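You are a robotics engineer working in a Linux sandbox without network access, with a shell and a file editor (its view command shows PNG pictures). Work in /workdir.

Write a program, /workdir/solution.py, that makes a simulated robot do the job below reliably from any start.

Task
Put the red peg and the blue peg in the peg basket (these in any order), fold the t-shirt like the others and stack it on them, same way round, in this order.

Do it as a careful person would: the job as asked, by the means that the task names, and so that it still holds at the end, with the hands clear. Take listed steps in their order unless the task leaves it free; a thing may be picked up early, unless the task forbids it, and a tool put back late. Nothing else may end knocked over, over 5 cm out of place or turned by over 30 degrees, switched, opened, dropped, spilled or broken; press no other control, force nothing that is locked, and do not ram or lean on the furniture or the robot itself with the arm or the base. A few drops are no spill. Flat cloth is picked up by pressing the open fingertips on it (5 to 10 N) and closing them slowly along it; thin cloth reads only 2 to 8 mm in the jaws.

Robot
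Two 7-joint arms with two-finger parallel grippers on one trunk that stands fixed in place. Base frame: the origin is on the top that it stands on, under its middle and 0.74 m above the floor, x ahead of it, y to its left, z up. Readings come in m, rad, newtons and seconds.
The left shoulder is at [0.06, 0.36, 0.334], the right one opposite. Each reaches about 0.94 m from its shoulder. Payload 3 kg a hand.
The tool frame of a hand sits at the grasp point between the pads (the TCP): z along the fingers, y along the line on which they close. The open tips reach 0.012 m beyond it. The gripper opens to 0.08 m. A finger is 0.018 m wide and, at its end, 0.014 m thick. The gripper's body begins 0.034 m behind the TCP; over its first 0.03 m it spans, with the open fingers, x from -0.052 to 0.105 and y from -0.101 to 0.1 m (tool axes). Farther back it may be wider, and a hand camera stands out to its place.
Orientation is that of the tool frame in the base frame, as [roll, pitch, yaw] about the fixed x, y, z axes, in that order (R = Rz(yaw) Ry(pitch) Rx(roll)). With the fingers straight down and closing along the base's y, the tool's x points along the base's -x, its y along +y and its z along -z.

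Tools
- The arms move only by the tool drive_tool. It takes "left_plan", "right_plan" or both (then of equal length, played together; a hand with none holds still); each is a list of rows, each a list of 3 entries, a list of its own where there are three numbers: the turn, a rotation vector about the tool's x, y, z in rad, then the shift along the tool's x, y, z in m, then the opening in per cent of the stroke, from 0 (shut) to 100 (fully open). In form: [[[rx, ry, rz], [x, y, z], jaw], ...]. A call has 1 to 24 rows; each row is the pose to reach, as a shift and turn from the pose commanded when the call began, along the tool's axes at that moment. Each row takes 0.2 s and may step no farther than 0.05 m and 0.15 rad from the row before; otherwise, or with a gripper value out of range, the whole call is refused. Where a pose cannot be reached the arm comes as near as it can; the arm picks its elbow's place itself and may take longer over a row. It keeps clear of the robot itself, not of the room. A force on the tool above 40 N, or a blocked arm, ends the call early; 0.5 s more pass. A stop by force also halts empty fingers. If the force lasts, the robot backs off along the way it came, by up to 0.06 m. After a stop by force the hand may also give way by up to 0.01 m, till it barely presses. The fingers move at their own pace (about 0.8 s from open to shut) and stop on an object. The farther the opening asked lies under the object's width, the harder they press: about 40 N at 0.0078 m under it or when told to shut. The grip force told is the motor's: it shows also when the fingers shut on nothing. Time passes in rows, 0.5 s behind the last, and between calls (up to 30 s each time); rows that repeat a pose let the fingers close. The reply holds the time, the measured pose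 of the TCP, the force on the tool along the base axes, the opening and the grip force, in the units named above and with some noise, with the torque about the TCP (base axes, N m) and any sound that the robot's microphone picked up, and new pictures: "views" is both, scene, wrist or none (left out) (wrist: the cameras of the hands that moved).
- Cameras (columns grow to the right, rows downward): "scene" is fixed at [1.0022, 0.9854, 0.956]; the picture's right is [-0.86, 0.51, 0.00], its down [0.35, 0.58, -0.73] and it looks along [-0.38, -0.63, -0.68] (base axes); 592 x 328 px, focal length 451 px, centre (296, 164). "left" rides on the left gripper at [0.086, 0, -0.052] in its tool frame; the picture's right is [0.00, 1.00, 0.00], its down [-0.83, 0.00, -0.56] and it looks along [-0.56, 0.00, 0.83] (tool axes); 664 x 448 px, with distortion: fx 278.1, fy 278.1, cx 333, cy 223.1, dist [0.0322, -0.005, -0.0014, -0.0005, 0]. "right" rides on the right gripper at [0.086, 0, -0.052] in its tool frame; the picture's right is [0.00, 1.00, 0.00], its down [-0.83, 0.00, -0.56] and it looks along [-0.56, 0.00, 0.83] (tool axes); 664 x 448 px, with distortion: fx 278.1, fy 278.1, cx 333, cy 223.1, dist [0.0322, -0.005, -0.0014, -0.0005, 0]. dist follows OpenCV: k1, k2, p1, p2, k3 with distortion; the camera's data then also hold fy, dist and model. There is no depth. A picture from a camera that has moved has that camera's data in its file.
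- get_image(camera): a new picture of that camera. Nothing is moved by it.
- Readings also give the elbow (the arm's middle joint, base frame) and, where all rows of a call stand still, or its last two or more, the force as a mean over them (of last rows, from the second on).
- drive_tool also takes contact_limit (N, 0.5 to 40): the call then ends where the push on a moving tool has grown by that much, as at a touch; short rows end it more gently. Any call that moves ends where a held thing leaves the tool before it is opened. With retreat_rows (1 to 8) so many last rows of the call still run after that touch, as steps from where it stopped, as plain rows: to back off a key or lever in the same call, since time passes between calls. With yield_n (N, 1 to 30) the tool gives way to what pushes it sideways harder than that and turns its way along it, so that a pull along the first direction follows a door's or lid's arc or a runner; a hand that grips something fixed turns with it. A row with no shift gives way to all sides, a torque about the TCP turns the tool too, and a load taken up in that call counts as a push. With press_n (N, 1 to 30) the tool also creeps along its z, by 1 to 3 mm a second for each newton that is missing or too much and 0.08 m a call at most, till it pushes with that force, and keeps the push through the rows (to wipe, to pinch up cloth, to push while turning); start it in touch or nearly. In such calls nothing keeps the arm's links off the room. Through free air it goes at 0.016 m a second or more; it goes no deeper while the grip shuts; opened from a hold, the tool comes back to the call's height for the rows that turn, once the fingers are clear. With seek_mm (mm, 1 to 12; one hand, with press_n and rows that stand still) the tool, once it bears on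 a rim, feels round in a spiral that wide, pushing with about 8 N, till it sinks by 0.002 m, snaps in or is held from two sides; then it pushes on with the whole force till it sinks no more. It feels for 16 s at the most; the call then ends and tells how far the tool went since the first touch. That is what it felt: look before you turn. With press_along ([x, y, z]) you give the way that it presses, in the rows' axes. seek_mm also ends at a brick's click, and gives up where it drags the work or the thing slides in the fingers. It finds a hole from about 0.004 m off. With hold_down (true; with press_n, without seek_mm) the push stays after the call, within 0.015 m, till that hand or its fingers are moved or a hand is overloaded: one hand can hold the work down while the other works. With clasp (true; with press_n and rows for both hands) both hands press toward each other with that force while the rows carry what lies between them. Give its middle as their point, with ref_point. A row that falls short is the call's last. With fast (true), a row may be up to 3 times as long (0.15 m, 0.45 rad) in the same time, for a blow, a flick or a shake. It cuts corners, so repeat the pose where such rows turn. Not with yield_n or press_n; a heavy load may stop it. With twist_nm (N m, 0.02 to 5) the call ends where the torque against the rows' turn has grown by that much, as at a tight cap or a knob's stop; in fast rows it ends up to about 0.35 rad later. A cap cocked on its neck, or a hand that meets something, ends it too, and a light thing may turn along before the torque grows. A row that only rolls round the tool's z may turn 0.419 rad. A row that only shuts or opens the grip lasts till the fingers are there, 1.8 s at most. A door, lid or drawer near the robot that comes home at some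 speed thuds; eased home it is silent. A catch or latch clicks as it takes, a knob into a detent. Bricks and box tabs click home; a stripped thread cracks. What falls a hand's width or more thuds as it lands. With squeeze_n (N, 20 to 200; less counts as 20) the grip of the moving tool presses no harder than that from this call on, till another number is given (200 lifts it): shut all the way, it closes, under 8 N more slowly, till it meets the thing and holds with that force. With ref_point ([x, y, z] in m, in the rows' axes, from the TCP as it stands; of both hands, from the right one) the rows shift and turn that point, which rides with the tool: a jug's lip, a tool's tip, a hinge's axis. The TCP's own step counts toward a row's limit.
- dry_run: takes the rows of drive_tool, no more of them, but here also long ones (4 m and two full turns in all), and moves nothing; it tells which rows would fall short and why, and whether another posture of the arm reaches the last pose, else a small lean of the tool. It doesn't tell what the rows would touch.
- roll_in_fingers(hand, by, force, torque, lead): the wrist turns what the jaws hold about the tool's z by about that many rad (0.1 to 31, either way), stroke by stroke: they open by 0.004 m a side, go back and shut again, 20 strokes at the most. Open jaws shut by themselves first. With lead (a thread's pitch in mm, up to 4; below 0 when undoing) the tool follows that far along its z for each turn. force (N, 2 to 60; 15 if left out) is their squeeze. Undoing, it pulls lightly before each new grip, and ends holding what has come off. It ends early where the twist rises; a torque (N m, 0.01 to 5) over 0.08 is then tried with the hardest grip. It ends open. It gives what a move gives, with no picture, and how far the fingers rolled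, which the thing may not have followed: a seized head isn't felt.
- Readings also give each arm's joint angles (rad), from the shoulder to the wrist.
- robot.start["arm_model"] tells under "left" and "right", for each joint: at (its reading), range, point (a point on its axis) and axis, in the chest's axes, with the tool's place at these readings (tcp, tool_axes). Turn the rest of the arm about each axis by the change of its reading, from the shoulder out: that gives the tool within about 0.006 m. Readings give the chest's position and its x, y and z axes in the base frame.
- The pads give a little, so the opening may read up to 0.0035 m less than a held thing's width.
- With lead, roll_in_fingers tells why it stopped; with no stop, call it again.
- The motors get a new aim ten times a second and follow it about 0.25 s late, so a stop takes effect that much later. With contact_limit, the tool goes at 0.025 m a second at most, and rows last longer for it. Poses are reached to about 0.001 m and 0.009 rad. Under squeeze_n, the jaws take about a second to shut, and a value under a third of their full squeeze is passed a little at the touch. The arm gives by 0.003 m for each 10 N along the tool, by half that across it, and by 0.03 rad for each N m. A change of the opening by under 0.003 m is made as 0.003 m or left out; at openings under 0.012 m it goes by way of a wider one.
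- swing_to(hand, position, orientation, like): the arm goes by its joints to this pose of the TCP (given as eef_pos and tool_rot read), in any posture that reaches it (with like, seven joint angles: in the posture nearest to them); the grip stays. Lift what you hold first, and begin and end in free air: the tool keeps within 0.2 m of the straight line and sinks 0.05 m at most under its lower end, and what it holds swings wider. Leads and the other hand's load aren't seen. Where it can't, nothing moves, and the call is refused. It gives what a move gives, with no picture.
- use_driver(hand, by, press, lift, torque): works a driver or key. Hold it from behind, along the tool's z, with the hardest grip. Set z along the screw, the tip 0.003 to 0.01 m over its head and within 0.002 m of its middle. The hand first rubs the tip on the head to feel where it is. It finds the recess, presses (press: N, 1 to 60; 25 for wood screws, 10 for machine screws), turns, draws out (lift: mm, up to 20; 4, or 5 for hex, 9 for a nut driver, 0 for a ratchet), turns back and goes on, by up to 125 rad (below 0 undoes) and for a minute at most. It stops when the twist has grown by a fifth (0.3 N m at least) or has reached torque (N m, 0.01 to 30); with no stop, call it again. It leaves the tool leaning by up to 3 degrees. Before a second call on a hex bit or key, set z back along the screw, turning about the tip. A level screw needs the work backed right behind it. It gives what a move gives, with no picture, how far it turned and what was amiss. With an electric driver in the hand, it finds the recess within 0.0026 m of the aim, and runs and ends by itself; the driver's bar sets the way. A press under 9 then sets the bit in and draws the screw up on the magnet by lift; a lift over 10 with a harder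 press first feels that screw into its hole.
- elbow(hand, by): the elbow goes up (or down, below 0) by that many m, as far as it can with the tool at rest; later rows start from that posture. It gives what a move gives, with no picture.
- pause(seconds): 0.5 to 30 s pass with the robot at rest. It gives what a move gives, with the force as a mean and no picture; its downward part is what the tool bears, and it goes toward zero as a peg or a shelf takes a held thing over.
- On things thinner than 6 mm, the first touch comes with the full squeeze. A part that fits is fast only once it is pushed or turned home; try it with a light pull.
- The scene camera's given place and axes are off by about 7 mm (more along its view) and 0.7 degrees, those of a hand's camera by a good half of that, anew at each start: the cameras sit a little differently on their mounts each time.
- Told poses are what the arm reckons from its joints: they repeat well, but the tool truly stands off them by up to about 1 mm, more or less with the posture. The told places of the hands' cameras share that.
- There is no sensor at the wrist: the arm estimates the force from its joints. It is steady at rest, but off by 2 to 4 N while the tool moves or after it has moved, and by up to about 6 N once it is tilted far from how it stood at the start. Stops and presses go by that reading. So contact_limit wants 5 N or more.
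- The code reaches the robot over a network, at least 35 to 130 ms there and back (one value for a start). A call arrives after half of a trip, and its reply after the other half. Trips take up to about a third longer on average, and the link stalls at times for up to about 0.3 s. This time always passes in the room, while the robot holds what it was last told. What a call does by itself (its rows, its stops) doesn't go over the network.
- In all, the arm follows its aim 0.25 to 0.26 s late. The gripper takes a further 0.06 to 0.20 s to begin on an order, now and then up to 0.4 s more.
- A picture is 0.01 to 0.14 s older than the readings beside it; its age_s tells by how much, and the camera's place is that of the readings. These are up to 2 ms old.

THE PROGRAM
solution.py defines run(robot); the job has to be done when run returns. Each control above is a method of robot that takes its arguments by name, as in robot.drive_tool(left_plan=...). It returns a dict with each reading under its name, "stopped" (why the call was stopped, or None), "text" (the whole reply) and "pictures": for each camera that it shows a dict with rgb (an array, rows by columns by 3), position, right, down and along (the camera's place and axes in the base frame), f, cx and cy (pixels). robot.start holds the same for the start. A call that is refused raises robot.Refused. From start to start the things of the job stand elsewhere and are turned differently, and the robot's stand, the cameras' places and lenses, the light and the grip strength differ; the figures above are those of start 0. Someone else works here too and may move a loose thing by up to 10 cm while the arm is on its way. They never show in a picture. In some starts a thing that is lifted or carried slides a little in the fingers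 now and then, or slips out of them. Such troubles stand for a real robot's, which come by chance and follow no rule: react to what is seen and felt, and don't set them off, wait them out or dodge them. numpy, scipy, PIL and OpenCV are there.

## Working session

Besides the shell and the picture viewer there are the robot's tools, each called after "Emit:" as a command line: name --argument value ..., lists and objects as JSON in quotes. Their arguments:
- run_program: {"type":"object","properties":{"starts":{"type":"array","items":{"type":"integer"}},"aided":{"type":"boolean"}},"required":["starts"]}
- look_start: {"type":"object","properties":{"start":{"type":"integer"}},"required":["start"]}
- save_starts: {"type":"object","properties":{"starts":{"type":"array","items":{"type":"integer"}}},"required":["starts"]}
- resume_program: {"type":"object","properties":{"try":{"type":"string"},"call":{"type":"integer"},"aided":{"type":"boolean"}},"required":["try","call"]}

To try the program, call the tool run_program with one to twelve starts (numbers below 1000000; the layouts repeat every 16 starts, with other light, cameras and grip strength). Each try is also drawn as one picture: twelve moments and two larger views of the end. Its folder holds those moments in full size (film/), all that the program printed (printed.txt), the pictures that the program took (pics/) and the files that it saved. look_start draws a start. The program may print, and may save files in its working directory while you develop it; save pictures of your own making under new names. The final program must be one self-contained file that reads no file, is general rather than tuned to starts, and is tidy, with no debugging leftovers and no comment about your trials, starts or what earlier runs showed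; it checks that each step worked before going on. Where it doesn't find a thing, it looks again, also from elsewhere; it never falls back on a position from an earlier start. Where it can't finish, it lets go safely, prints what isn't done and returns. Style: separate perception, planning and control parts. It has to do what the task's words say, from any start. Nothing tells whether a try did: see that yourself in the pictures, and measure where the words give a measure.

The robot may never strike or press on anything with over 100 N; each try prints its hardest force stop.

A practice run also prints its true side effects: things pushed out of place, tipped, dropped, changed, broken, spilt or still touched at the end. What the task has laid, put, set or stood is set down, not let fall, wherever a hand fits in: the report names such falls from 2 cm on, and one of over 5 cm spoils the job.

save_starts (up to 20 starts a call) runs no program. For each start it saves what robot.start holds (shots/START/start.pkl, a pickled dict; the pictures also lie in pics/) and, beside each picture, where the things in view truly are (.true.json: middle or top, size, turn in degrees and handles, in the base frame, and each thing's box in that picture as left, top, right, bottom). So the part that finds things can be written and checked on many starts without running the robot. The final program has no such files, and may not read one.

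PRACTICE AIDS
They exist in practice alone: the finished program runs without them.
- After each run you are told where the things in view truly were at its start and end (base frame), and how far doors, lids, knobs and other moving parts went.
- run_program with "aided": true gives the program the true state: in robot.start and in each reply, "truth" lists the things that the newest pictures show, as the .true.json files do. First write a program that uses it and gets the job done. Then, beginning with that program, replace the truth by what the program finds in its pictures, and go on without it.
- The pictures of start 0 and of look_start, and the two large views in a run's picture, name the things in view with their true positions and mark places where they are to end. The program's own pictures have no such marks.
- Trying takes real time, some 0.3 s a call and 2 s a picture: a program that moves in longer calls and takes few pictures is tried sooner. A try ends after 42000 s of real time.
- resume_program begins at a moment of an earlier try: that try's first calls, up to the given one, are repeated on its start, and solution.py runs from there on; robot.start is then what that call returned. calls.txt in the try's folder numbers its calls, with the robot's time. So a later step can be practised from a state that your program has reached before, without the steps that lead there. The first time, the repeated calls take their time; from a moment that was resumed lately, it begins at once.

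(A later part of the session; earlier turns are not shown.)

```bash
cd /workdir && cat src/e_job.py
```

```text
# ======================================================================================
# The job
# ======================================================================================

PEG_COLOURS = ("red", "blue")


def survey_room(arms):
    """Find the pile and the basket, and learn from them how the camera sits on its mount."""
    arms.go_home()
    pictures = [arms.picture()]
    pile_picture = look_for_pile(arms)[0]
    pictures += [arms.look_from(view) for view in TURNED_VIEWS + TRAY_VIEWS[:1]]
    baskets = [(picture, find_basket(picture)) for picture in pictures]
    sightings = [[(picture, at(place, BASKET_RIM)) for picture, place in baskets if place is not None]]
    for colour in PEG_COLOURS:
        pegs = [(picture, find_peg(picture, colour)) for picture in pictures]
        sightings.append([(picture, at(peg.place, PEG_MIDDLE)) for picture, peg in pegs if peg])
    arms.mount = fit_mount(sightings)
    log('mount', arms.mount.round(4).tolist(), [len(s) for s in sightings])  #DEV
    return Room(find_pile(remounted(pile_picture, arms.mount)) or look_for_pile(arms)[1], look_for_basket(arms)[1])


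def look_for(arms, name, find, views):
    """The first picture from these views that shows a thing, and what was found in it."""
    for view in views:
        picture = arms.look_from(view.but(jaw=0.0) if arms.holds("left") else view)
        found = find(picture)
        if found is not None:
            return picture, found
    raise Setback(f"the {name} is nowhere to be seen")


def look_for_pile(arms):
    return look_for(arms, "pile", find_pile, PILE_VIEWS)


def look_for_basket(arms):
    return look_for(arms, "basket", find_basket, TRAY_VIEWS)


def let_go(arms, room):
    """Lower whatever the hands hold onto the free part of the table, and open them."""
    holding = [hand for hand in HANDS if arms.holds(hand)]
    for hand in reversed(HANDS):
        with contextlib.suppress(Setback):
            pose = arms.pose(hand)
            if holding[:1] == [hand] and pose.point[2] > 0.06:
                place = np.clip(pose.place, vec(room.middle - 0.04, -0.3), vec(room.middle + 0.08, -0.18))
                yaw = easy_yaw(hand, place)
                arms.move({hand: [pose.above(0.14), reaching(hand, at(place, max(pose.point[2], 0.14)), yaw),
                                  reaching(hand, at(place, 0.09), yaw)]})
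                arms.touch_down(hand, reaching(hand, at(place, 0.025), yaw))
        with contextlib.suppress(Setback):
            if arms.jaw[hand] < 0.03:
                arms.grip([hand], 0.04)
            if hand == "right" and "left" in holding:
                arms.move({hand: [arms.pose(hand).above(0.2), RIGHT_REST]})


def recover(arms, room, setback):
    print("setback:", str(setback)[:120])
    log('setback', setback)  #DEV
    let_go(arms, room)


def look_at_shirt(arms, room):
    """The shirt's outline, seen with the hands out of the way; notes on the way what has been moved."""
    arms.go_home()
    picture = arms.picture()
    basket, pile = find_basket(picture), find_pile(picture)
    if basket is not None:
        room.basket = basket
    if pile is not None and norm(pile.origin - room.pile.origin) > 0.03:
        room.pile = pile
    shirt = find_shirt(picture, room.pile, room.basket)
    return shirt or look_for(arms, "shirt", lambda seen: find_shirt(seen, room.pile, room.basket), SHIRT_VIEWS)[1]


class PegWork:
    """Puts the pegs in the basket with the left hand."""

    GRIP_HEIGHT, CARRY_HEIGHT = 0.027, 0.083

    def __init__(self, arms, room):
        self.arms, self.room = arms, room

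    def do(self):
        """Returns the colours of the pegs that are not in the basket in the end."""
        missing, misses = list(PEG_COLOURS), 0
        for _ in range(9):
            try:
                picture, self.room.basket = look_for_basket(self.arms)
                missing = [colour for colour in PEG_COLOURS if not peg_lies_in(picture, colour, self.room.basket)]
                if not missing:
                    break
                others = [find_peg(picture, colour) for colour in PEG_COLOURS if colour not in missing]
                self.pick(missing[misses // 2 % len(missing)], picture)
                self.set_in_basket([peg for peg in others if peg])
            except Setback as setback:
                misses += 1
                recover(self.arms, self.room, setback)
        return missing

    def pose_at(self, peg, z, jaw):
        return self.room.peg_grip(peg).at_height(z).but(jaw=jaw)

    def pick(self, colour, picture):
        arms = self.arms
        peg = find_peg(picture, colour)
        for _ in range(3):
            peg = peg or look_for(arms, colour + " peg", lambda seen: find_peg(seen, colour), TRAY_VIEWS)[1]
            hover = self.pose_at(peg, 0.1, 0.045)
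            arms.move({"left": [hover]})
            peg = find_peg(arms.picture(), colour)
            if peg and norm(peg.place - hover.place) < 0.012:
                break
        else:
            raise Setback(f"the {colour} peg does not lie still")
        arms.move({"left": [self.pose_at(peg, 0.045, 0.04)]}, step=0.025)
        arms.touch_down("left", self.pose_at(peg, 0.012, 0.04))
        grip = self.pose_at(peg, min(arms.pose("left").point[2] + 0.005, self.GRIP_HEIGHT), 0.04)
        arms.play({"left": [grip, grip, grip.but(jaw=0.0)]})
        if not 0.006 < arms.opening("left") < 0.028:
            raise Setback(f"the {colour} peg is not in the jaws")
        arms.carry({"left": [arms.pose("left").at_height(self.CARRY_HEIGHT)]}, step=0.025)

    def set_in_basket(self, others):
        arms, room = self.arms, self.room
        axis = others[0].axis if others else arms.pose("left").yaw
        side = perp(direction(axis))
        if others and (others[0].place - room.basket) @ side > 0:
            side = -side
        for _ in range(3):
            above = self.pose_at(Peg(room.basket + 0.012 * side, axis), self.CARRY_HEIGHT, 0.0)
            arms.carry({"left": [above]}, step=0.035)
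            seen = find_basket(arms.picture(), least_score=0.25)
            if seen is not None and norm(seen - room.basket) < 0.007:
                break
            aim, room.basket = room.basket, look_for_basket(arms)[1]
            if norm(room.basket - aim) < 0.005:
                arms.carry({"left": [above]})
                break
        else:
            raise Setback("the basket does not stand still")
        low = above.at_height(0.044 if others else 0.037)
        if not arms.touch_down("left", low) and arms.pose("left").point[2] > 0.056:
            arms.move({"left": [above]})
            raise Setback("the peg met something on its way into the basket")
        arms.grip(["left"], arms.opening("left") + 0.01)
        arms.move({"left": [arms.pose("left").at_height(0.12)]}, step=0.025)


class Spreading:
    """Gets the shirt to lie flat on its face, with the hem along the table's front edge.

    Hung from any point and drawn out, a shirt ends in a hem corner or a sleeve. Hung from that, it
    ends in the corner diagonally opposite. Held by this diagonal its lowest flap is the other
    sleeve, held by both sleeves it shows a clean hem, and held by the hem it falls open.
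    """

    def __init__(self, arms, room):
        self.arms, self.room = arms, room
        self.last_lay, self.held = None, None
        self.lines = self.hem_lays = self.misses = 0

    def do(self):
        """Returns the flat shirt's outline and the frame of its hem."""
        for _ in range(24):
            try:
                shirt = look_at_shirt(self.arms, self.room)
                log('look', self.last_lay, self.lines, self.hem_lays, self.misses)  #DEV
                hem = find_hem(shirt)
                if hem and self.lies_ready(shirt, hem):
                    return shirt, hem
                self.lay_anew(shirt, hem)
                self.misses = 0
            except Setback as setback:
                self.misses += 1
                recover(self.arms, self.room, setback)
        raise Setback("the shirt could not be spread out")

    def in_place(self, hem):
        return norm(hem.origin - vec(self.room.middle, HEM_LINE)) < 0.035 and abs(hem.angle - np.pi / 2) < 0.12

    def lies_ready(self, shirt, hem):
        log('placed', self.in_place(hem), hem, 'uneven', round(unevenness(shirt, hem), 3), 'up', faces_up(shirt, hem))  #DEV
        return self.in_place(hem) and not faces_up(shirt, hem) and unevenness(shirt, hem) < 0.009 + 0.003 * self.hem_lays

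    def lay_anew(self, shirt, hem):
        """Make the most advanced of the lays that the shirt's state and the arms' reach allow."""
        room, bite = self.room, 0.018 + 0.008 * min(self.misses, 2)
        if self.misses < 2:
            if hem and self.last_lay == "hem" and self.in_place(hem):
                if faces_up(shirt, hem):
                    return self.turn_over(shirt, hem)
                cuffs = [side_point(shirt, hem, side, "cuff") for side in (1, -1)]
                grips = self.hem_lays in (2, 4) and room.tip_grips(shirt, cuffs, bite)
                if grips:
                    return self.lay_by_tips(grips, "sleeves")
            grips = hem and self.hem_lays < 5 and room.hem_grips(shirt, hem)
            if grips:
                return self.lay_by_hem(grips)
            grips = self.last_lay == "diagonal" and room.tip_grips(shirt, flap_corners(shirt, self.held), bite)
            if grips:
                return self.lay_by_tips(grips, "sleeves")
            if self.last_lay not in (None, "heap") and self.hem_lays < 5:
                for tips in shirt.tip_pairs():
                    grips = norm(np.subtract(*tips)) > 0.48 - 0.012 * self.lines and room.tip_grips(shirt, tips, bite)
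                    if grips:
                        return self.lay_by_tips(grips, "diagonal")
        ends = [tip for pair in shirt.tip_pairs() for tip in sorted(pair, key=sum, reverse=self.misses % 4 > 1)]
        grip = next(filter(None, (room.tip_grip("left", shirt, tip, bite) for tip in ends)), None)
        if grip is None or self.misses % 5 == 4 or (self.last_lay is None and shirt.length() < 0.32):
            return self.lay_heap(shirt)
        self.take({"left": grip})
        self.draw_out(LONG_LAY, "line")
        self.lines, self.hem_lays = self.lines + 1, 0

    def take(self, grips):
        self.arms.pinch(grips)
        self.last_lay = None

    def lay_heap(self, shirt):
        arms = self.arms
        grip = self.room.pinch_pose("left", shirt.thickest_place(), vec(1, 0), 0.06)
        if grip is None:
            raise Setback("the shirt is out of reach")
        arms.move({"left": [grip.at_height(0.2), grip.at_height(0.075)]})
        arms.grip(["left"], 0.0)
        if arms.opening("left") < 0.002:
            arms.grip(["left"], grip.jaw)
            arms.touch_down("left", grip)
            arms.grip(["left"], 0.0)
        arms.check_hold(["left"])
        self.draw_out(SHORT_LAY, "heap")

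    def draw_out(self, points, name):
        """Let the shirt hang from the left hand and lay it in a line, its lowest corner at the end."""
        arms = self.arms
        arms.carry({"left": [arms.pose("left").at_height(0.25)] + [reaching("left", point, -1.2) for point in points]})
        arms.grip(["left"], 0.06)
        self.last_lay = name

    def lay_by_tips(self, grips, name):
        """Hang the shirt between both hands and lay it down toward the robot."""
        self.take(grips)
        (u0, v0), angle, span = line_of(grips)
        u = max(self.room.middle, 0.23 + span / 2)
        paths = carry_line(grips, [(u0, v0, 0.25, angle), (u, -0.3, 0.44, 0), (u, -0.37, 0.42, 0), (u, -0.37, 0.35, 0),
                                   (u, -0.06, 0.07, 0), (u, -0.03, 0.03, 0)])
        self.arms.carry(paths)
        self.arms.grip(HANDS, 0.05)
        self.last_lay, self.held = name, [path[-1].place for path in paths.values()]

    def lay_by_hem(self, grips):
        """Hang the shirt by its hem and lay it down toward the front edge."""
        self.take(grips)
        self.hem_lays += 1
        (u0, v0), angle, _ = line_of(grips)
        u, v = self.room.middle, -0.12 - 0.06 * abs(angle)
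        self.arms.carry(carry_line(grips, [((u + u0) / 2, (v + v0) / 2, 0.3, angle), (u, v, 0.49, 0.6 * angle), (u, -0.02, 0.5, 0),
                                           (u, 0.0, 0.46, 0), (u, -0.35, 0.09, 0), (u, HEM_LINE + 0.022, 0.025, 0)]))
        self.arms.grip(HANDS, 0.03)
        self.last_lay = "hem"

    def turn_over(self, shirt, hem):
        grips = seam_grips(self.room, shirt, hem)
        self.take(grips)
        self.arms.carry(page_turn(self.room, grips))
        self.arms.grip(HANDS, 0.03)
        self.last_lay, self.hem_lays = "page", 0


class Folding:
    """Folds the flat shirt: both sides in, then the hem up to the collar."""

    def __init__(self, arms, room):
        self.arms, self.room = arms, room

    def do(self, shirt, hem):
        """Returns the outline of the folded bundle."""
        for side in (1, -1):
            shirt = self.fold_side(shirt, hem, side)
        return self.fold_in_half(shirt, hem)

    def lay_over(self, grips, travels, rise, height):
        count = int(max(map(norm, travels.values())) / 0.035) + 3
        self.arms.carry({hand: fold_arc(grip, travels[hand], rise, height, count) for hand, grip in grips.items()})
        self.arms.grip(grips, 0.016)

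    def fold_side(self, shirt, hem, side):
        """Fold in the far (+1) or the near (-1) side; what springs back or slips is folded again."""
        for _ in range(5):
            edges = side * side_edges(shirt, hem)[:, (side + 1) // 2]
            log('edges', side_edges(shirt, hem).round(3).tolist())  #DEV
            loose = [part for part, edge in (("cuff", edges[2]), ("corner", edges[0])) if edge > 0.132]
            if not loose:
                break
            parts = {"left": loose[0]} if side > 0 else {hand: part for hand, part in NEAR_SIDE.items() if part in loose}
            try:
                grips = {hand: side_grip(self.room, shirt, hem, side, hand, part) for hand, part in parts.items()}
                self.arms.pinch(grips)
                self.lay_over(grips, {hand: side_travel(grips[hand], hem, side, part) for hand, part in parts.items()}, 0.6, 0.023)
            except Setback as setback:
                recover(self.arms, self.room, setback)
            shirt = look_at_shirt(self.arms, self.room)
        edges = side * side_edges(shirt, hem)[:, (side + 1) // 2]
        if edges.max() > 0.135 or edges.min() < 0.07:
            raise Setback("a side is not folded where it should be")
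        return shirt

    def fold_in_half(self, strip, hem):
        """Draw the strip a little toward the front edge and lay its hem over toward the collar."""
        arms = self.arms
        grips, travels = half_fold(strip, hem)
        arms.pinch(grips)
        drawn = {hand: reaching(hand, at(grip.place - 0.07 * hem.along, 0.02), grip.yaw) for hand, grip in grips.items()}
        arms.carry(paths_through([drawn]), step=0.025)
        self.lay_over({hand: pose.but(lean=np.zeros(2)) for hand, pose in drawn.items()}, travels, 0.72, 0.034)
        bundle = look_at_shirt(arms, self.room)
        _, length, width = bundle.box(hem.along)
        log('bundle', bundle.box(hem.along), round(bundle.area / length / width, 3))  #DEV
        if abs(length - FOLDED_LENGTH) > 0.04 or abs(width - FOLDED_WIDTH) > 0.04:
            raise Setback("the bundle is not of the others' size")
        return bundle


class Stacking:
    """Turns the folded shirt face up and lays it on the pile.

    Two hands carry it by its fold. They cannot turn it by half a turn in one go, so they first slide
    it askew on the table and change places.
    """

    def __init__(self, arms, room):
        self.arms, self.room = arms, room

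    def do(self):
        arms, room = self.arms, self.room
        room.pile = look_for_pile(arms)[1]
        self.set_askew(look_at_shirt(arms, room))
        self.lay_on_pile(look_at_shirt(arms, room))
        errors = stacking_errors(arms.look_from(viewpoint(room.pile.origin + vec(0.02, 0), 0.42)), room.pile)
        log('stacked', errors)  #DEV
        arms.look_from(Pose(at(room.pile.origin + vec(0.2, -0.03), 0.16), -np.pi, 0.2 * direction(np.pi)))  #DEV

    def set_askew(self, bundle):
        arms = self.arms
        frame = bundle.box(vec(0, 1))[0]
        grips = pinch_pair(*edge_ends(bundle, frame), frame.along, 0.0, 0.13)
        arms.pinch(grips)
        middle, angle, span = line_of(grips)
        along, relay = direction(ASKEW + np.pi / 2), vec(self.room.middle - 0.035, -0.27)
        arms.carry(paths_through([pair_at(middle, angle, span, 0.04), pair_at(relay + 0.01 * along, ASKEW, span, 0.04, SPLAY),
                                  pair_at(relay, ASKEW, span, 0.025, SPLAY)]), step=0.03)
        arms.grip(HANDS, 0.016)
        arms.move(paths_through([pair_at(relay, ASKEW, span, 0.05, SPLAY, jaw=0.016),
                                 pair_at(relay, ASKEW / 2, span + 0.1, 0.15, jaw=0.016)]))

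    def lay_on_pile(self, bundle):
        arms, pile = self.arms, self.room.pile
        frame = bundle.box(direction(ASKEW + np.pi / 2))[0]
        log('askew', bundle.box(frame.along))  #DEV
        left, right = edge_ends(bundle, frame, -grip_shift(pile))
        grips = pinch_pair(right, left, frame.along, SPLAY, 0.13)
        middle, angle, span = line_of(grips)
        arms.go_home(drift=0.35)
        arms.move(paths_through([pair_at(middle, 1.0, 0.3, 0.2, SPLAY, jaw=0.04),
                                 pair_at(middle, angle - 0.25, span + 0.06, 0.1, SPLAY, jaw=0.04)]))
        arms.pinch(grips, hover=0.06)
        for leg in way_to_pile(pile, grips, frame.along):
            arms.carry(paths_through(leg), step=0.032)
            arms.robot.get_image(camera='scene')  #DEV
        arms.grip(HANDS, 0.016)
        arms.move({hand: [arms.pose(hand).drawn_back(0.05)] for hand in HANDS}, step=0.025)
        arms.go_home()


def fold_and_stack(arms, room):
    for _ in range(1):
        try:
            shirt, hem = Spreading(arms, room).do()
            log('flat')  #DEV
            Folding(arms, room).do(shirt, hem)
            Stacking(arms, room).do()
            return True
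        except Setback as setback:
            recover(arms, room, setback)
    return False


def run(robot):
    arms = Arms(robot)
    try:
        room = survey_room(arms)
    except Setback as setback:
        print("Nothing is done:", setback)
        return
    log(room)  #DEV
    missing = PegWork(arms, room).do()
    stacked = fold_and_stack(arms, room)
    with contextlib.suppress(Setback):
        arms.go_home()
    for colour in missing:
        print(f"Not done: the {colour} peg is not in the basket.")
    if not stacked:
        print("Not done: the t-shirt does not lie neatly folded on the pile.")
```

```bash
cd /workdir && cat src/b_perception.py
```

```text
# ======================================================================================
# Perception
# ======================================================================================

class TopView:
    """A camera picture resampled onto a level plane at a given height."""

    def __init__(self, picture, height, box=(-0.2, 1.06, -0.56, 0.22), cell=0.002):
        self.picture, self.height, self.cell = picture, height, cell
        self.corner = vec(box[0], box[2])
        self.places = np.dstack(np.meshgrid(np.arange(box[0], box[1], cell), np.arange(box[2], box[3], cell)))
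        self.eye = BASE_TO_TABLE @ picture["position"]
        rgb, self.seen = self._resample(self.places)
        self.red, self.green, self.blue = np.log(cv2.GaussianBlur(rgb, (0, 0), 0.8) + 4).transpose(2, 0, 1)
        wood_yellow, wood_red = self._wood_colour()
        self.yellowness = self.green - self.blue - wood_yellow
        self.redness = self.red - self.green - wood_red

    def _resample(self, places):
        pic = self.picture
        rays = np.dstack([places, np.full(places.shape[:2], self.height)]) - self.eye
        x, y, z = (rays @ (BASE_TO_TABLE @ pic[axis]) for axis in ("right", "down", "along"))
        x, y = x / np.maximum(z, 1e-3), y / np.maximum(z, 1e-3)
        k1, k2, p1, p2, k3 = pic["dist"] if pic.get("dist") is not None else np.zeros(5)
        r2 = np.minimum(x * x + y * y, 4.0)
        gain = 1 + r2 * (k1 + r2 * (k2 + r2 * k3))
        col = pic["cx"] + pic["f"] * (x * gain + 2 * p1 * x * y + p2 * (r2 + 2 * x * x))
        row = pic["cy"] + pic.get("fy", pic["f"]) * (y * gain + p1 * (r2 + 2 * y * y) + 2 * p2 * x * y)
        rows, cols = pic["rgb"].shape[:2]
        seen = (z > 0.01) & (col > 1) & (col < cols - 2) & (row > 1) & (row < rows - 2)
        col, row = (np.where(seen, c, -9).astype(np.float32) for c in (col, row))
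        return cv2.remap(pic["rgb"].astype(np.float32), col, row, cv2.INTER_LINEAR), seen

    def _wood_colour(self):
        """Colour ratios of the bare table in this picture, which carry the camera's colour cast."""
        table = np.dstack(np.meshgrid(np.arange(0.05, 1.0, 0.01), np.arange(FRONT_EDGE + 0.02, 0.12, 0.01)))
        rgb, seen = self._resample(table)
        red, green, blue = np.log(rgb[seen] + 4).T
        warm = (green - blue > 0.15) & (red - green > 0.08)
        if warm.sum() < 20:
            return 0.4, 0.25
        wood = warm & (green - blue < np.percentile((green - blue)[warm], 15) + 0.2)
        return np.median((green - blue)[wood]), np.median((red - green)[wood])

    def cells(self, places):
        return np.round((np.asarray(places) - self.corner) / self.cell).astype(np.int32)

    def sample(self, mask, places):
        col, row = np.moveaxis(self.cells(places), -1, 0)
        inside = (col >= 0) & (col < mask.shape[1]) & (row >= 0) & (row < mask.shape[0])
        return mask[np.where(inside, row, 0), np.where(inside, col, 0)] & inside

    def silhouette(self, footprint, top):
        """The cells that an upright body with this footprint covers in the picture."""
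        layers = [self.eye[:2] + (footprint - self.eye[:2]) * (self.eye[2] - self.height) / (self.eye[2] - z)
                  for z in (0.0, top)]
        mask = np.zeros(self.seen.shape, np.uint8)
        return cv2.fillConvexPoly(mask, cv2.convexHull(self.cells(np.vstack(layers))), 1) > 0

    def blobs(self, mask, least_area):
        labels, count = ndimage.label(mask)
        areas = np.bincount(labels.ravel(), minlength=count + 1)[1:] * self.cell ** 2
        return [labels == i + 1 for i in np.argsort(-areas) if areas[i] >= least_area]

    def disc(self, radius):
        return cv2.getStructuringElement(cv2.MORPH_ELLIPSE, (2 * int(round(radius / self.cell)) + 1,) * 2)

    def opened(self, mask, radius):
        return cv2.morphologyEx(mask.astype(np.uint8), cv2.MORPH_OPEN, self.disc(radius)) > 0

    def closed(self, mask, radius):
        return cv2.morphologyEx(mask.astype(np.uint8), cv2.MORPH_CLOSE, self.disc(radius)) > 0

    def cloth(self):
        return self.opened(self.seen & (self.yellowness > 0.46) & (self.redness < 0.3), 0.004)


@dataclass
class Peg:
    place: np.ndarray
    axis: float


def peg_patches(picture, colour, least_area):
    view = TopView(picture, PEG_MIDDLE, box=(0.3, 1.06, -0.52, 0.2), cell=0.0012)
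    if colour == "red":
        mask = (view.redness > 0.42) & (view.yellowness < 0.25)
    else:
        mask = (view.redness < -0.4) & (view.yellowness < -0.55)
    return [view.places[blob] for blob in view.blobs(view.closed(mask & view.seen, 0.005), least_area)]


def peg_lies_in(picture, colour, basket):
    patches = peg_patches(picture, colour, 1e-4)
    return bool(patches) and norm(patches[0].mean(0) - basket) < BASKET_RADIUS - 0.015


def find_peg(picture, colour):
    for places in peg_patches(picture, colour, 2.5e-4):
        axis = np.linalg.eigh(np.cov(places.T))[1][:, 1]
        frame = Frame(places.mean(0), heading(axis))
        a, b = frame.local(places)
        if 0.045 < np.ptp(a) < 0.1 and np.ptp(b) < 0.045:
            return Peg(frame.place((a.min() + a.max()) / 2, 0.0), frame.angle)
    return None


def find_basket(picture, least_score=0.5):
    """The centre of the basket's rim: the place round which edges form a circle of its size."""
    view = TopView(picture, BASKET_RIM, box=(0.5, 1.06, -0.5, 0.14), cell=0.0015)
    edges = 0
    for channel in (view.green, view.yellowness):
        smooth = cv2.GaussianBlur(channel.astype(np.float32), (0, 0), 1.0)
        slope = np.gradient(smooth, axis=1) + 1j * np.gradient(smooth, axis=0)
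        edges = edges + slope ** 2
    edges = edges / (np.abs(edges) + 0.012 ** 2) * ndimage.binary_erosion(view.seen, iterations=5)
    steps = np.arange(-45, 46) * view.cell
    offsets = steps[None, :] + 1j * steps[:, None]
    ring = np.exp(-0.5 * ((np.abs(offsets) - (BASKET_RADIUS - 0.004)) / 0.003) ** 2)
    score = signal.fftconvolve(edges, ring * np.exp(-2j * np.angle(offsets)) / ring.sum(), mode="same").real
    best = np.unravel_index(np.argmax(score), score.shape)
    if score[best] < least_score:
        return None
    weights = np.maximum(score - 0.8 * score[best], 0) * (np.linalg.norm(view.places - view.places[best], axis=2) < 0.01)
    return np.tensordot(weights, view.places, 2) / weights.sum()


def camera_axes(picture):
    return np.column_stack([picture[axis] for axis in ("right", "down", "along")])


def remounted(picture, mount):
    """The picture with its camera shifted by mount[:3] and turned by mount[3:], in the camera's axes."""
    axes = camera_axes(picture)
    right, down, along = (axes @ Rotation.from_rotvec(mount[3:]).as_matrix()).T
    return dict(picture, position=picture["position"] + axes @ mount[:3], right=right, down=down, along=along)


def fit_mount(sightings):
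    """How a camera sits on its mount, from lists of (picture, point seen), one list for each landmark."""
    def moved(picture, point, mount):
        true = remounted(picture, mount)
        ray = camera_axes(true) @ camera_axes(picture).T @ (BASE_TO_TABLE.T @ point - picture["position"])
        return (true["position"] + ray * (point[2] - true["position"][2]) / ray[2])[:2]

    def errors(scaled):
        mount = scaled * spread
        places = [np.array([moved(*sighting, mount) for sighting in landmark]) for landmark in sightings if landmark]
        scatter = np.concatenate([(group - np.median(group, axis=0)).ravel() for group in places] + [[]]) / 0.001
        return np.concatenate([scaled, np.sign(scatter) * np.sqrt(9 * np.log1p(scatter ** 2 / 9))])

    spread = np.repeat([0.003, 0.006], 3)
    return optimize.least_squares(errors, np.zeros(6)).x * spread


class Outline:
    """A piece of cloth as it lies, seen from above."""

    def __init__(self, view, piece):
        self.view = view
        self.mask = ndimage.binary_fill_holes(piece)
        cloth = piece & view.cloth()
        self.places = view.places[self.mask]
        self.area = len(self.places) * view.cell ** 2
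        self.centre = self.places.mean(0)
        contour = max(cv2.findContours(self.mask.astype(np.uint8), cv2.RETR_EXTERNAL, cv2.CHAIN_APPROX_NONE)[0], key=len)
        self.border = ndimage.gaussian_filter1d(view.corner + contour[:, 0] * view.cell, 1.5, axis=0, mode="wrap")
        dark = self.mask & (view.yellowness < 0.25) & (view.green < np.median(view.green[cloth]) - 0.45)
        prints = view.blobs(view.opened(dark, 0.006), 0.0012)
        self.print_place = view.places[prints[0]].mean(0) if prints else None

    def covers(self, places):
        return self.view.sample(self.mask, places)

    def near(self, place, radius):
        return self.places[np.linalg.norm(self.places - place, axis=1) < radius]

    def thickest_place(self):
        depth = ndimage.distance_transform_edt(self.mask)
        return self.view.places[np.unravel_index(np.argmax(depth), depth.shape)]

    def farthest(self, way):
        return self.border[np.argmax(self.border @ way)]

    def tip_pairs(self):
        """Pairs of the outline's outermost corners, those that lie farthest apart first."""
        hull = cv2.convexHull(self.border.astype(np.float32))
        tips = cv2.approxPolyDP(hull, 0.008, True)[:, 0].astype(float)
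        return sorted(itertools.combinations(tips, 2), key=lambda pair: -norm(pair[0] - pair[1]))

    def length(self):
        return norm(np.subtract(*self.tip_pairs()[0]))

    def inward(self, place, radius=0.035):
        """The way into the cloth from a point on its border."""
        return unit(self.near(place, radius).mean(0) - place)

    def sides(self, frame, a_from, a_to):
        """Where the cloth ends on the left and on the right (b), typically, within a band of a."""
        a, b = frame.local(self.places)
        rows = [b[np.abs(a - level) < 0.002] for level in np.arange(a_from, a_to, 0.005)]
        rows = [(row.min(), row.max()) for row in rows if len(row)]
        return np.median(rows, axis=0) if rows else np.zeros(2)

    def extent(self, frame, b_from, b_to):
        """Where the cloth begins and ends (a), typically, within a band of b."""
        return self.sides(Frame(frame.origin, frame.angle + np.pi / 2), -b_to, -b_from)

    def box(self, collar_way):
        """The smallest rectangle round the cloth, its a axis toward collar_way: frame, length, width."""
        centre, _, degrees = cv2.minAreaRect(self.border.astype(np.float32))
        angle = max(np.radians(degrees + 90 * np.arange(4)), key=lambda x: direction(x) @ collar_way)
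        frame = Frame(vec(*centre), wrap(angle))
        a, b = frame.local(self.border)
        return frame, np.ptp(a), np.ptp(b)


def find_pile(picture):
    """The frame of the folded shirts: their middle, with a toward the collars."""
    view = TopView(picture, PILE_TOP - 0.004, box=(-0.25, 0.45, -0.54, 0.04))
    for blob in view.blobs(view.closed(view.cloth(), 0.006), 0.025):
        pile = Outline(view, blob)
        if pile.print_place is not None:
            frame, length, width = pile.box(pile.centre - pile.print_place)
            if abs(length - FOLDED_LENGTH) < 0.035 and abs(width - FOLDED_WIDTH) < 0.035:
                return frame
    return None


def find_shirt(picture, pile, basket, height=0.004):
    """The loose shirt: the yellow cloth that is neither the pile nor the basket."""
    view = TopView(picture, height)
    rim = basket + (BASKET_RADIUS + 0.01) * direction(np.linspace(0, 2 * np.pi, 24)).T
    others = view.silhouette(rim, BASKET_RIM)
    others |= view.silhouette(pile.corners(FOLDED_LENGTH + 0.025, FOLDED_WIDTH + 0.025), PILE_TOP)
    cloth = view.opened(view.cloth() & ~others, 0.004)
    pieces = view.blobs(view.closed(cloth, 0.012), 0.008)
    return Outline(view, pieces[0]) if pieces else None


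def find_hem(shirt):
    """The frame of the hem, if the outline has a straight edge of its length with square corners."""
    a, b = np.meshgrid(np.arange(-0.042, 0.15, 0.006), np.arange(-0.219, 0.22, 0.006))
    model = (a > 0) & (np.abs(b) < HEM_WIDTH / 2)
    soft = cv2.GaussianBlur(shirt.mask.astype(np.float32), (0, 0), 2)

    def misfit(guess):
        col, row = np.moveaxis((Frame(guess[:2], guess[2]).place(a, b) - shirt.view.corner) / shirt.view.cell, -1, 0)
        seen = cv2.remap(soft, col.astype(np.float32), row.astype(np.float32), cv2.INTER_LINEAR)
        return np.abs(seen - model).sum() / model.sum()

    corners = cv2.approxPolyDP(shirt.border.astype(np.float32), 0.012, True)[:, 0].astype(float)
    guesses = [vec(*(p + q) / 2, heading(perp(q - p))) for p in corners for q in corners if 0.25 < norm(q - p) < 0.4]
    fits = [optimize.minimize(misfit, guess, method="Nelder-Mead",
                              options=dict(initial_simplex=guess + np.vstack([np.zeros(3), np.diag([0.01, 0.01, 0.06])]),
                                           xatol=5e-4, fatol=1e-3))
            for guess in sorted(guesses, key=misfit)[:3]]
    best = min(fits, key=lambda fit: fit.fun, default=None)
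    log('misfit', best and round(best.fun, 3), 'area', round(shirt.area, 3), 'length', round(shirt.length(), 3), shirt.print_place)  #DEV
    if best is None or shirt.area < 0.085 or best.fun > 0.125:
        return None
    return Frame(best.x[:2], wrap(best.x[2]))


def faces_up(shirt, hem):
    """Whether the chest print shows where the hem says it would."""
    if shirt.print_place is None:
        return False
    a, b = hem.local(shirt.print_place)
    return 0.2 < a < 0.3 and abs(b) < 0.06


def unevenness(shirt, hem):
    """By how much the body of the shirt falls short, at worst, of lying fully open."""
    widths = [np.ptp(shirt.sides(hem, a, a + 0.05)) for a in (0.02, 0.1, 0.18)]
    bands = ((-0.13, -0.09, 0.432), (-0.07, -0.04, 0.455), (0.04, 0.07, 0.455), (0.09, 0.13, 0.432))
    sleeves = np.abs(shirt.sides(hem, 0.31, 0.36))
    return max(HEM_WIDTH - 0.005 - min(widths), (0.205 - sleeves.min()) / 2,
               *(top - shirt.extent(hem, b0, b1)[1] for b0, b1, top in bands))


def flap_corners(shirt, held):
    """The corner that hung lowest between two held points, and the held end that is farther from it."""
    ends = [shirt.farthest(way) for way in (unit(held[0] - held[1]), unit(held[1] - held[0]))]
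    tip = shirt.farthest(vec(0, -1))
    return tip, max(ends, key=lambda end: norm(end - tip))


def side_edges(shirt, hem):
    """The cloth's near and far edge (b) at the hem, at the waist and at the sleeves."""
    return np.array([shirt.sides(hem, *band) for band in ((0.02, 0.08), (0.17, 0.25), (0.31, 0.38))])


def side_point(shirt, hem, side, part):
    """The point of the far (+1) or near (-1) edge at the cuff, or just above the hem's corner."""
    a, b = hem.local(shirt.border)
    if part == "cuff":
        return shirt.border[np.argmax(np.where((a > 0.26) & (a < 0.4), side * b - 0.4 * np.abs(a - 0.325), -1))]
    corner = a[np.argmax(side * b - 1.5 * a)]
    return hem.place(corner + 0.022, shirt.sides(hem, corner + 0.01, corner + 0.033)[(side + 1) // 2])


def stacking_errors(picture, pile):
    """By how much the top shirt is off the pile's middle (a, b), and by how much cloth sticks out."""
    view = TopView(picture, PILE_TOP + 0.012, box=(-0.25, 0.45, -0.54, 0.04))
    blobs = view.blobs(view.closed(view.cloth(), 0.006), 0.025)
    stack = Outline(view, blobs[0]) if blobs else None
    if stack is None or stack.print_place is None:
        return None
    a, b = pile.local(stack.border)
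    overhang = max(np.abs(a).max() - FOLDED_LENGTH / 2, np.abs(b).max() - FOLDED_WIDTH / 2)
    return vec(*pile.local(stack.print_place)) - vec(FOLDED_LENGTH / 2 - PRINT_FROM_COLLAR, 0), overhang
```

```bash
cd /workdir && cat src/d_control.py; cat dev/log.py dev/r3.py dev/r4.py dev/mk.sh dev/lg.sh; ls; ls runs 2>/dev/null | tail -30
```

```text
# ======================================================================================
# Control
# ======================================================================================

class Setback(Exception):
    """A step did not work out; the things have to be looked at anew."""


class Crowded(Setback):
    """A move ended early because one arm had to make way for the other."""


class Arms:
    """The robot's two hands, driven in the table frame."""

    def __init__(self, robot):
        self.robot = robot
        self.readings = dict(robot.start)
        self.jaw = {hand: 0.0 if self.readings[hand + "_finger_force"] > 5 else min(OPEN, self.opening(hand))
                    for hand in HANDS}
        self.mount = np.zeros(6)

    def call(self, control, **arguments):
        try:
            reply = getattr(self.robot, control)(**arguments)
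        except self.robot.Refused as refusal:
            raise Setback(f"{control} was refused: {refusal}")
        self.readings.update(reply)
        return reply

    def opening(self, hand):
        return self.readings[hand + "_opening"]

    def push(self, hand):
        """The upward force on the hand."""
        return self.readings[hand + "_ft_force"][2]

    def holds(self, hand):
        return self.jaw[hand] == 0 and 0.0006 < self.opening(hand) < 0.035

    def pose(self, hand):
        point = BASE_TO_TABLE @ self.readings[hand + "_eef_pos"]
        axes = BASE_TO_TABLE @ Rotation.from_euler("xyz", self.readings[hand + "_tool_rot"]).as_matrix()
        lean = unit(axes[:2, 2]) * np.arccos(np.clip(-axes[2, 2], -1, 1))
        upright_x = Rotation.from_rotvec([-lean[1], lean[0], 0]).apply(axes[:, 0])
        return Pose(point, unwrapped(hand, point, heading(-upright_x)), lean, self.jaw[hand])

    def play(self, rows, **options):
        """Drive the hands through equally long lists of poses, one pose a row."""
        total = len(next(iter(rows.values())))
        size = int(np.ceil(total / np.ceil(total / 24)))
        for first in range(0, total, size):
            plans = {}
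            for hand, poses in rows.items():
                origin = poses[first - 1] if first else self.pose(hand)
                back = origin.axes().T
                plans[hand + "_plan"] = [[Rotation.from_matrix(back @ pose.axes()).as_rotvec().tolist(),
                                          (back @ (pose.point - origin.point)).tolist(),
                                          float(np.clip(100 * pose.jaw / OPEN, 0, 100))]
                                         for pose in poses[first:first + size]]
                self.jaw[hand] = poses[first:first + size][-1].jaw
            reply = self.call("drive_tool", **plans, **options)
            short = max(norm(self.pose(hand).point - poses[first:first + size][-1].point) for hand, poses in rows.items())
            if reply["stopped"] or short > 0.025:
                crowded = "other arm" in (reply["stopped"] or reply["text"])
                raise (Crowded if crowded else Setback)(reply["stopped"] or "a hand fell short of its goal")

    def move(self, paths, step=0.046, tries=3, **options):
        """Drive the hands together in straight lines through their lists of poses."""
        here = {hand: self.pose(hand) for hand in paths}
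        rows = {hand: [] for hand in paths}
        for leg in range(max(map(len, paths.values()))):
            there = {hand: path[min(leg, len(path) - 1)] for hand, path in paths.items()}
            count = int(np.ceil(max(max(norm(there[hand].point - here[hand].point) / step,
                                        np.hypot(there[hand].yaw - here[hand].yaw,
                                                 norm(there[hand].lean - here[hand].lean)) / 0.13)
                                    for hand in paths) + 1e-6))
            for hand in paths:
                rows[hand] += [here[hand].toward(there[hand], (k + 1) / count) for k in range(count)]
            here = there
        try:
            self.play(rows, **options)
        except Crowded:
            if tries == 1:
                raise
            gaps = sum(np.array([self.pose(hand).gap_to(pose) for pose in poses]) for hand, poses in rows.items())
            self.move({hand: poses[np.argmin(gaps):] for hand, poses in rows.items()}, step, tries - 1, **options)

    def grip(self, hands, jaw, **options):
        self.play({hand: [self.pose(hand).but(jaw=jaw)] for hand in hands}, **options)

    def pinch(self, grips, hover=0.14):
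        """Press the open fingertips on the cloth and close them; fails if a hand comes up empty."""
        if not grips or not all(grips.values()):
            raise Setback("the cloth is out of reach")
        self.move({hand: [self.pose(hand).above(hover), grip.at_height(hover), grip.shifted((0, 0), 0.03)]
                   for hand, grip in grips.items()})
        unloaded = {hand: self.push(hand) for hand in grips}
        for margin in (0.012, 0.007, 0.003, 0.0):
            sinking = {hand: [grip.shifted((0, 0), margin)] for hand, grip in grips.items()
                       if self.push(hand) - unloaded[hand] < 6}
            if sinking:
                self.move(sinking, step=0.007)
        for _ in range(2):
            try:
                self.grip(grips, 0.0)
                break
            except Setback:
                continue
        self.check_hold(grips)

    def check_hold(self, hands):
        for hand in hands:
            if not self.holds(hand):
                raise Setback(f"the {hand} hand holds nothing")

    def carry(self, paths, **options):
        self.move(paths, **options)
        self.check_hold(paths)

    def go_home(self, drift=0.6):
        """Both hands rise and go to their resting poses, the arms to their upright postures."""
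        try:
            self.move({hand: [self.pose(hand).above(0.14), HOMES[hand][0]] for hand in HANDS})
        except Setback:
            for hand in ("right", "left", "right"):
                self.free(hand)
        for hand in HANDS:
            joints = self.readings[hand + "_joint angles"]
            if max(abs(joints[2]), abs(joints[4])) > drift or norm(self.pose(hand).point - HOMES[hand][0].point) > 0.03:
                self.swing_home(hand)

    def free(self, hand):
        """Bring one hand home on its own, as far as it gets, by way of where its arm has most room."""
        pose = self.pose(hand)
        radius = norm(pose.place - SHOULDER[hand][:2])
        roomy = pose.shifted((np.clip(radius, 0.4, 0.7) - radius) * direction(azimuth(hand, pose.place)))
        with contextlib.suppress(Setback):
            self.move({hand: [roomy.above(0.2), HOMES[hand][0]]})

    def swing_home(self, hand):
        pose, upright = HOMES[hand]
        self.call("swing_to", hand=hand, position=(BASE_TO_TABLE.T @ pose.point).tolist(), like=upright,
                  orientation=Rotation.from_matrix(BASE_TO_TABLE.T @ pose.axes()).as_euler("xyz").tolist())

    def touch_down(self, hand, pose):
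        """Go slowly to a pose; tells whether the hand got there without meeting anything."""
        try:
            self.move({hand: [pose]}, step=0.01, contact_limit=10)
        except Setback:
            return False
        return True

    def picture(self):
        """A new picture of the left hand's camera."""
        return remounted(self.call("get_image", camera="left")["pictures"]["left"], self.mount)

    def look_from(self, pose):
        with contextlib.suppress(Crowded):
            self.move({"left": [self.pose("left").above(0.16), pose]}, tries=1)
        return self.picture()




# ---- dev logging
_call = Arms.call
_count = [0]
def _logged(self, control, **arguments):
    reply = _call(self, control, **arguments); _count[0] += 1
    with open('log.txt', 'a') as f:
        f.write(f"{_count[0]} {control} t={self.readings['time_s']:.1f} " + ' '.join(
            f"{h[0]}:{np.round(self.pose(h).point, 3).tolist()} y{self.pose(h).yaw:.2f} o{self.opening(h) * 1e3:.1f} F{np.round(self.readings[h + '_ft_force']).astype(int).tolist()} q{np.round(self.readings[h + '_joint angles'], 1).tolist()}" for h in HANDS).replace(', ', ',')
            + (f" STOP {reply['stopped']}" if reply.get('stopped') else '')
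            + ''.join(' | ' + l[:200] for l in reply['text'].split('\n') if 'short' in l or 'sound' in l.lower() or 'heard' in l) + '\n')
    return reply
Arms.call = _logged
def log(*a):
    with open('log.txt', 'a') as f: f.write(f'# {_count[0]} ' + ' '.join(str(x) for x in a) + '\n')
ROOMS = {43: ([-0.0015, 0.002, -0.0067, -0.0103, -0.0044, 0.0068], (0.12008, -0.26916), 1.17776, (0.7644, -0.1609)),
         35: ([-0.0028, 0.004, 0.0026, -0.0022, 0.0022, -0.0006], (0.03835, -0.25855), 1.10432, (0.7507, -0.1873)),
         44: ([-0.0016, -0.0023, -0.004, 0.0001, 0.0053, 0.0005], (0.08352, -0.26228), 1.46014, (0.815, -0.1823)),
         36: ([0.0024, 0.0001, -0.0027, -0.0045, 0.0057, -0.0096], (0.06095, -0.272), 1.57089, (0.7917, -0.2163))}
def resumed(robot):
    arms = Arms(robot); pic = robot.start['pictures']['left']; pile = find_pile(pic); basket = find_basket(pic)
    key = min(ROOMS, key=lambda k: (norm(basket - ROOMS[k][3]) if basket is not None else 0) + (norm(pile.origin - ROOMS[k][1]) if pile else 0))
    m, o, a, b = ROOMS[key]; arms.mount = np.array(m); log('resumed', key)
    return key, arms, Room(Frame(vec(*o), a), vec(*b))
def run(robot):
    key, arms, room = resumed(robot)
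    try: Stacking(arms, room).do()
    except Setback as s:
        arms.robot.get_image(camera='scene'); recover(arms, room, s); look_at_shirt(arms, room)
def gaps(arms):
    out = []
    for h in HANDS:
        p = arms.pose(h); pts = [SHOULDER[h][:2], (BASE_TO_TABLE @ arms.readings[h + '_elbow'])[:2], (p.point - 0.21 * p.axes()[:, 2])[:2]]
        arm = min(norm(a + (b - a) * t) for a, b in zip(pts, pts[1:]) for t in np.linspace(0, 1, 20))
        out.append((round(arm, 2), round(np.linalg.norm((p.point + HAND_BODY @ p.axes().T)[:, :2], axis=1).min(), 3)))
    return out
def run(robot):
    arms = Arms(robot); arms.go_home()
    relay = vec(0.42, -0.275); along = direction(ASKEW + np.pi / 2); angle = ASKEW + np.pi + 0.06; span = 0.16
    for u, v, deg in ((.034,-.256,65),(.131,-.261,81),(.115,-.27,103),(.093,-.249,84),(.075,-.268,90),(.068,-.245,65),(.113,-.24,94),(.127,-.268,66),(.06,-.24,105),(.036,-.245,85),(.04,-.28,68),(.04,-.27,105)):
        pile = Frame(vec(u, v), np.radians(deg)); grips = pair_at(relay, angle, span, 0.022, SPLAY, 0.13 * along)
        worst = [9, 9, 9, 9]; notes = []
        try:
            arms.move(paths_through([pair_at(relay, 1.0, 0.3, 0.2, SPLAY), pair_at(relay, angle - 0.25, span + 0.06, 0.1, SPLAY), pair_at(relay, angle, span, 0.06, SPLAY), grips]))
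            for leg in way_to_pile(pile, grips, along):
                arms.move(paths_through(leg), step=0.032)
                notes.append('/'.join(f"{arms.readings[h + '_joint angles'][2]:.1f}" for h in HANDS))
                if 'short' in arms.readings['text']: notes.append('SHORT')
                worst = np.minimum(worst, np.ravel(gaps(arms)))
            notes.append('end ' + str([np.round(arms.readings[h + '_joint angles'], 1)[:4].tolist() for h in HANDS]))
            arms.move({h: [arms.pose(h).drawn_back(0.05)] for h in HANDS})
        except Setback as s: notes.append('FAIL ' + str(s)[:70])
        print(u, v, deg, 'mast', np.array(worst).tolist(), ' '.join(notes).replace(', ', ','))
        n = _count[0]; arms.go_home(); print('home', _count[0] - n); arms.swing_home('left'); arms.swing_home('right')
#!/bin/sh
cd /workdir && cat src/*.py dev/log.py "$@" > solution.py
#!/bin/sh
# lg.sh RUN from to : compact log
f=$(ls -d /workdir/runs/$1*|head -1)/log.txt
awk -v a=${2:-0} -v b=${3:-99999} '{n=($1=="#")?$2:$1; if(n>=a&&n<=b)print}' $f | sed -e 's/drive_tool/D/; s/get_image.*/img/; s/ hand out of reach, approached as far as the arm can//; s/np.float64//g; s/array//g; s/; the commanded pose.*//' | cut -c1-${4:-300}
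__pycache__
dev
pics
runs
shots
solution.py
src
src_v012
start0
view
011_start10
012_start32
012_start33
012_start37
012_start41
013_start35
013_start36
013_start43
013_start44
014_start3
014_start4
014_start9
015_start43
016_start44
017_start43
018_start44
019_start10
020_start43
021_start44
022_start10
023_start10
024_start10
025_start10
026_start10
027_start10
028_start43
029_start48
029_start52
029_start54
029_start58
```

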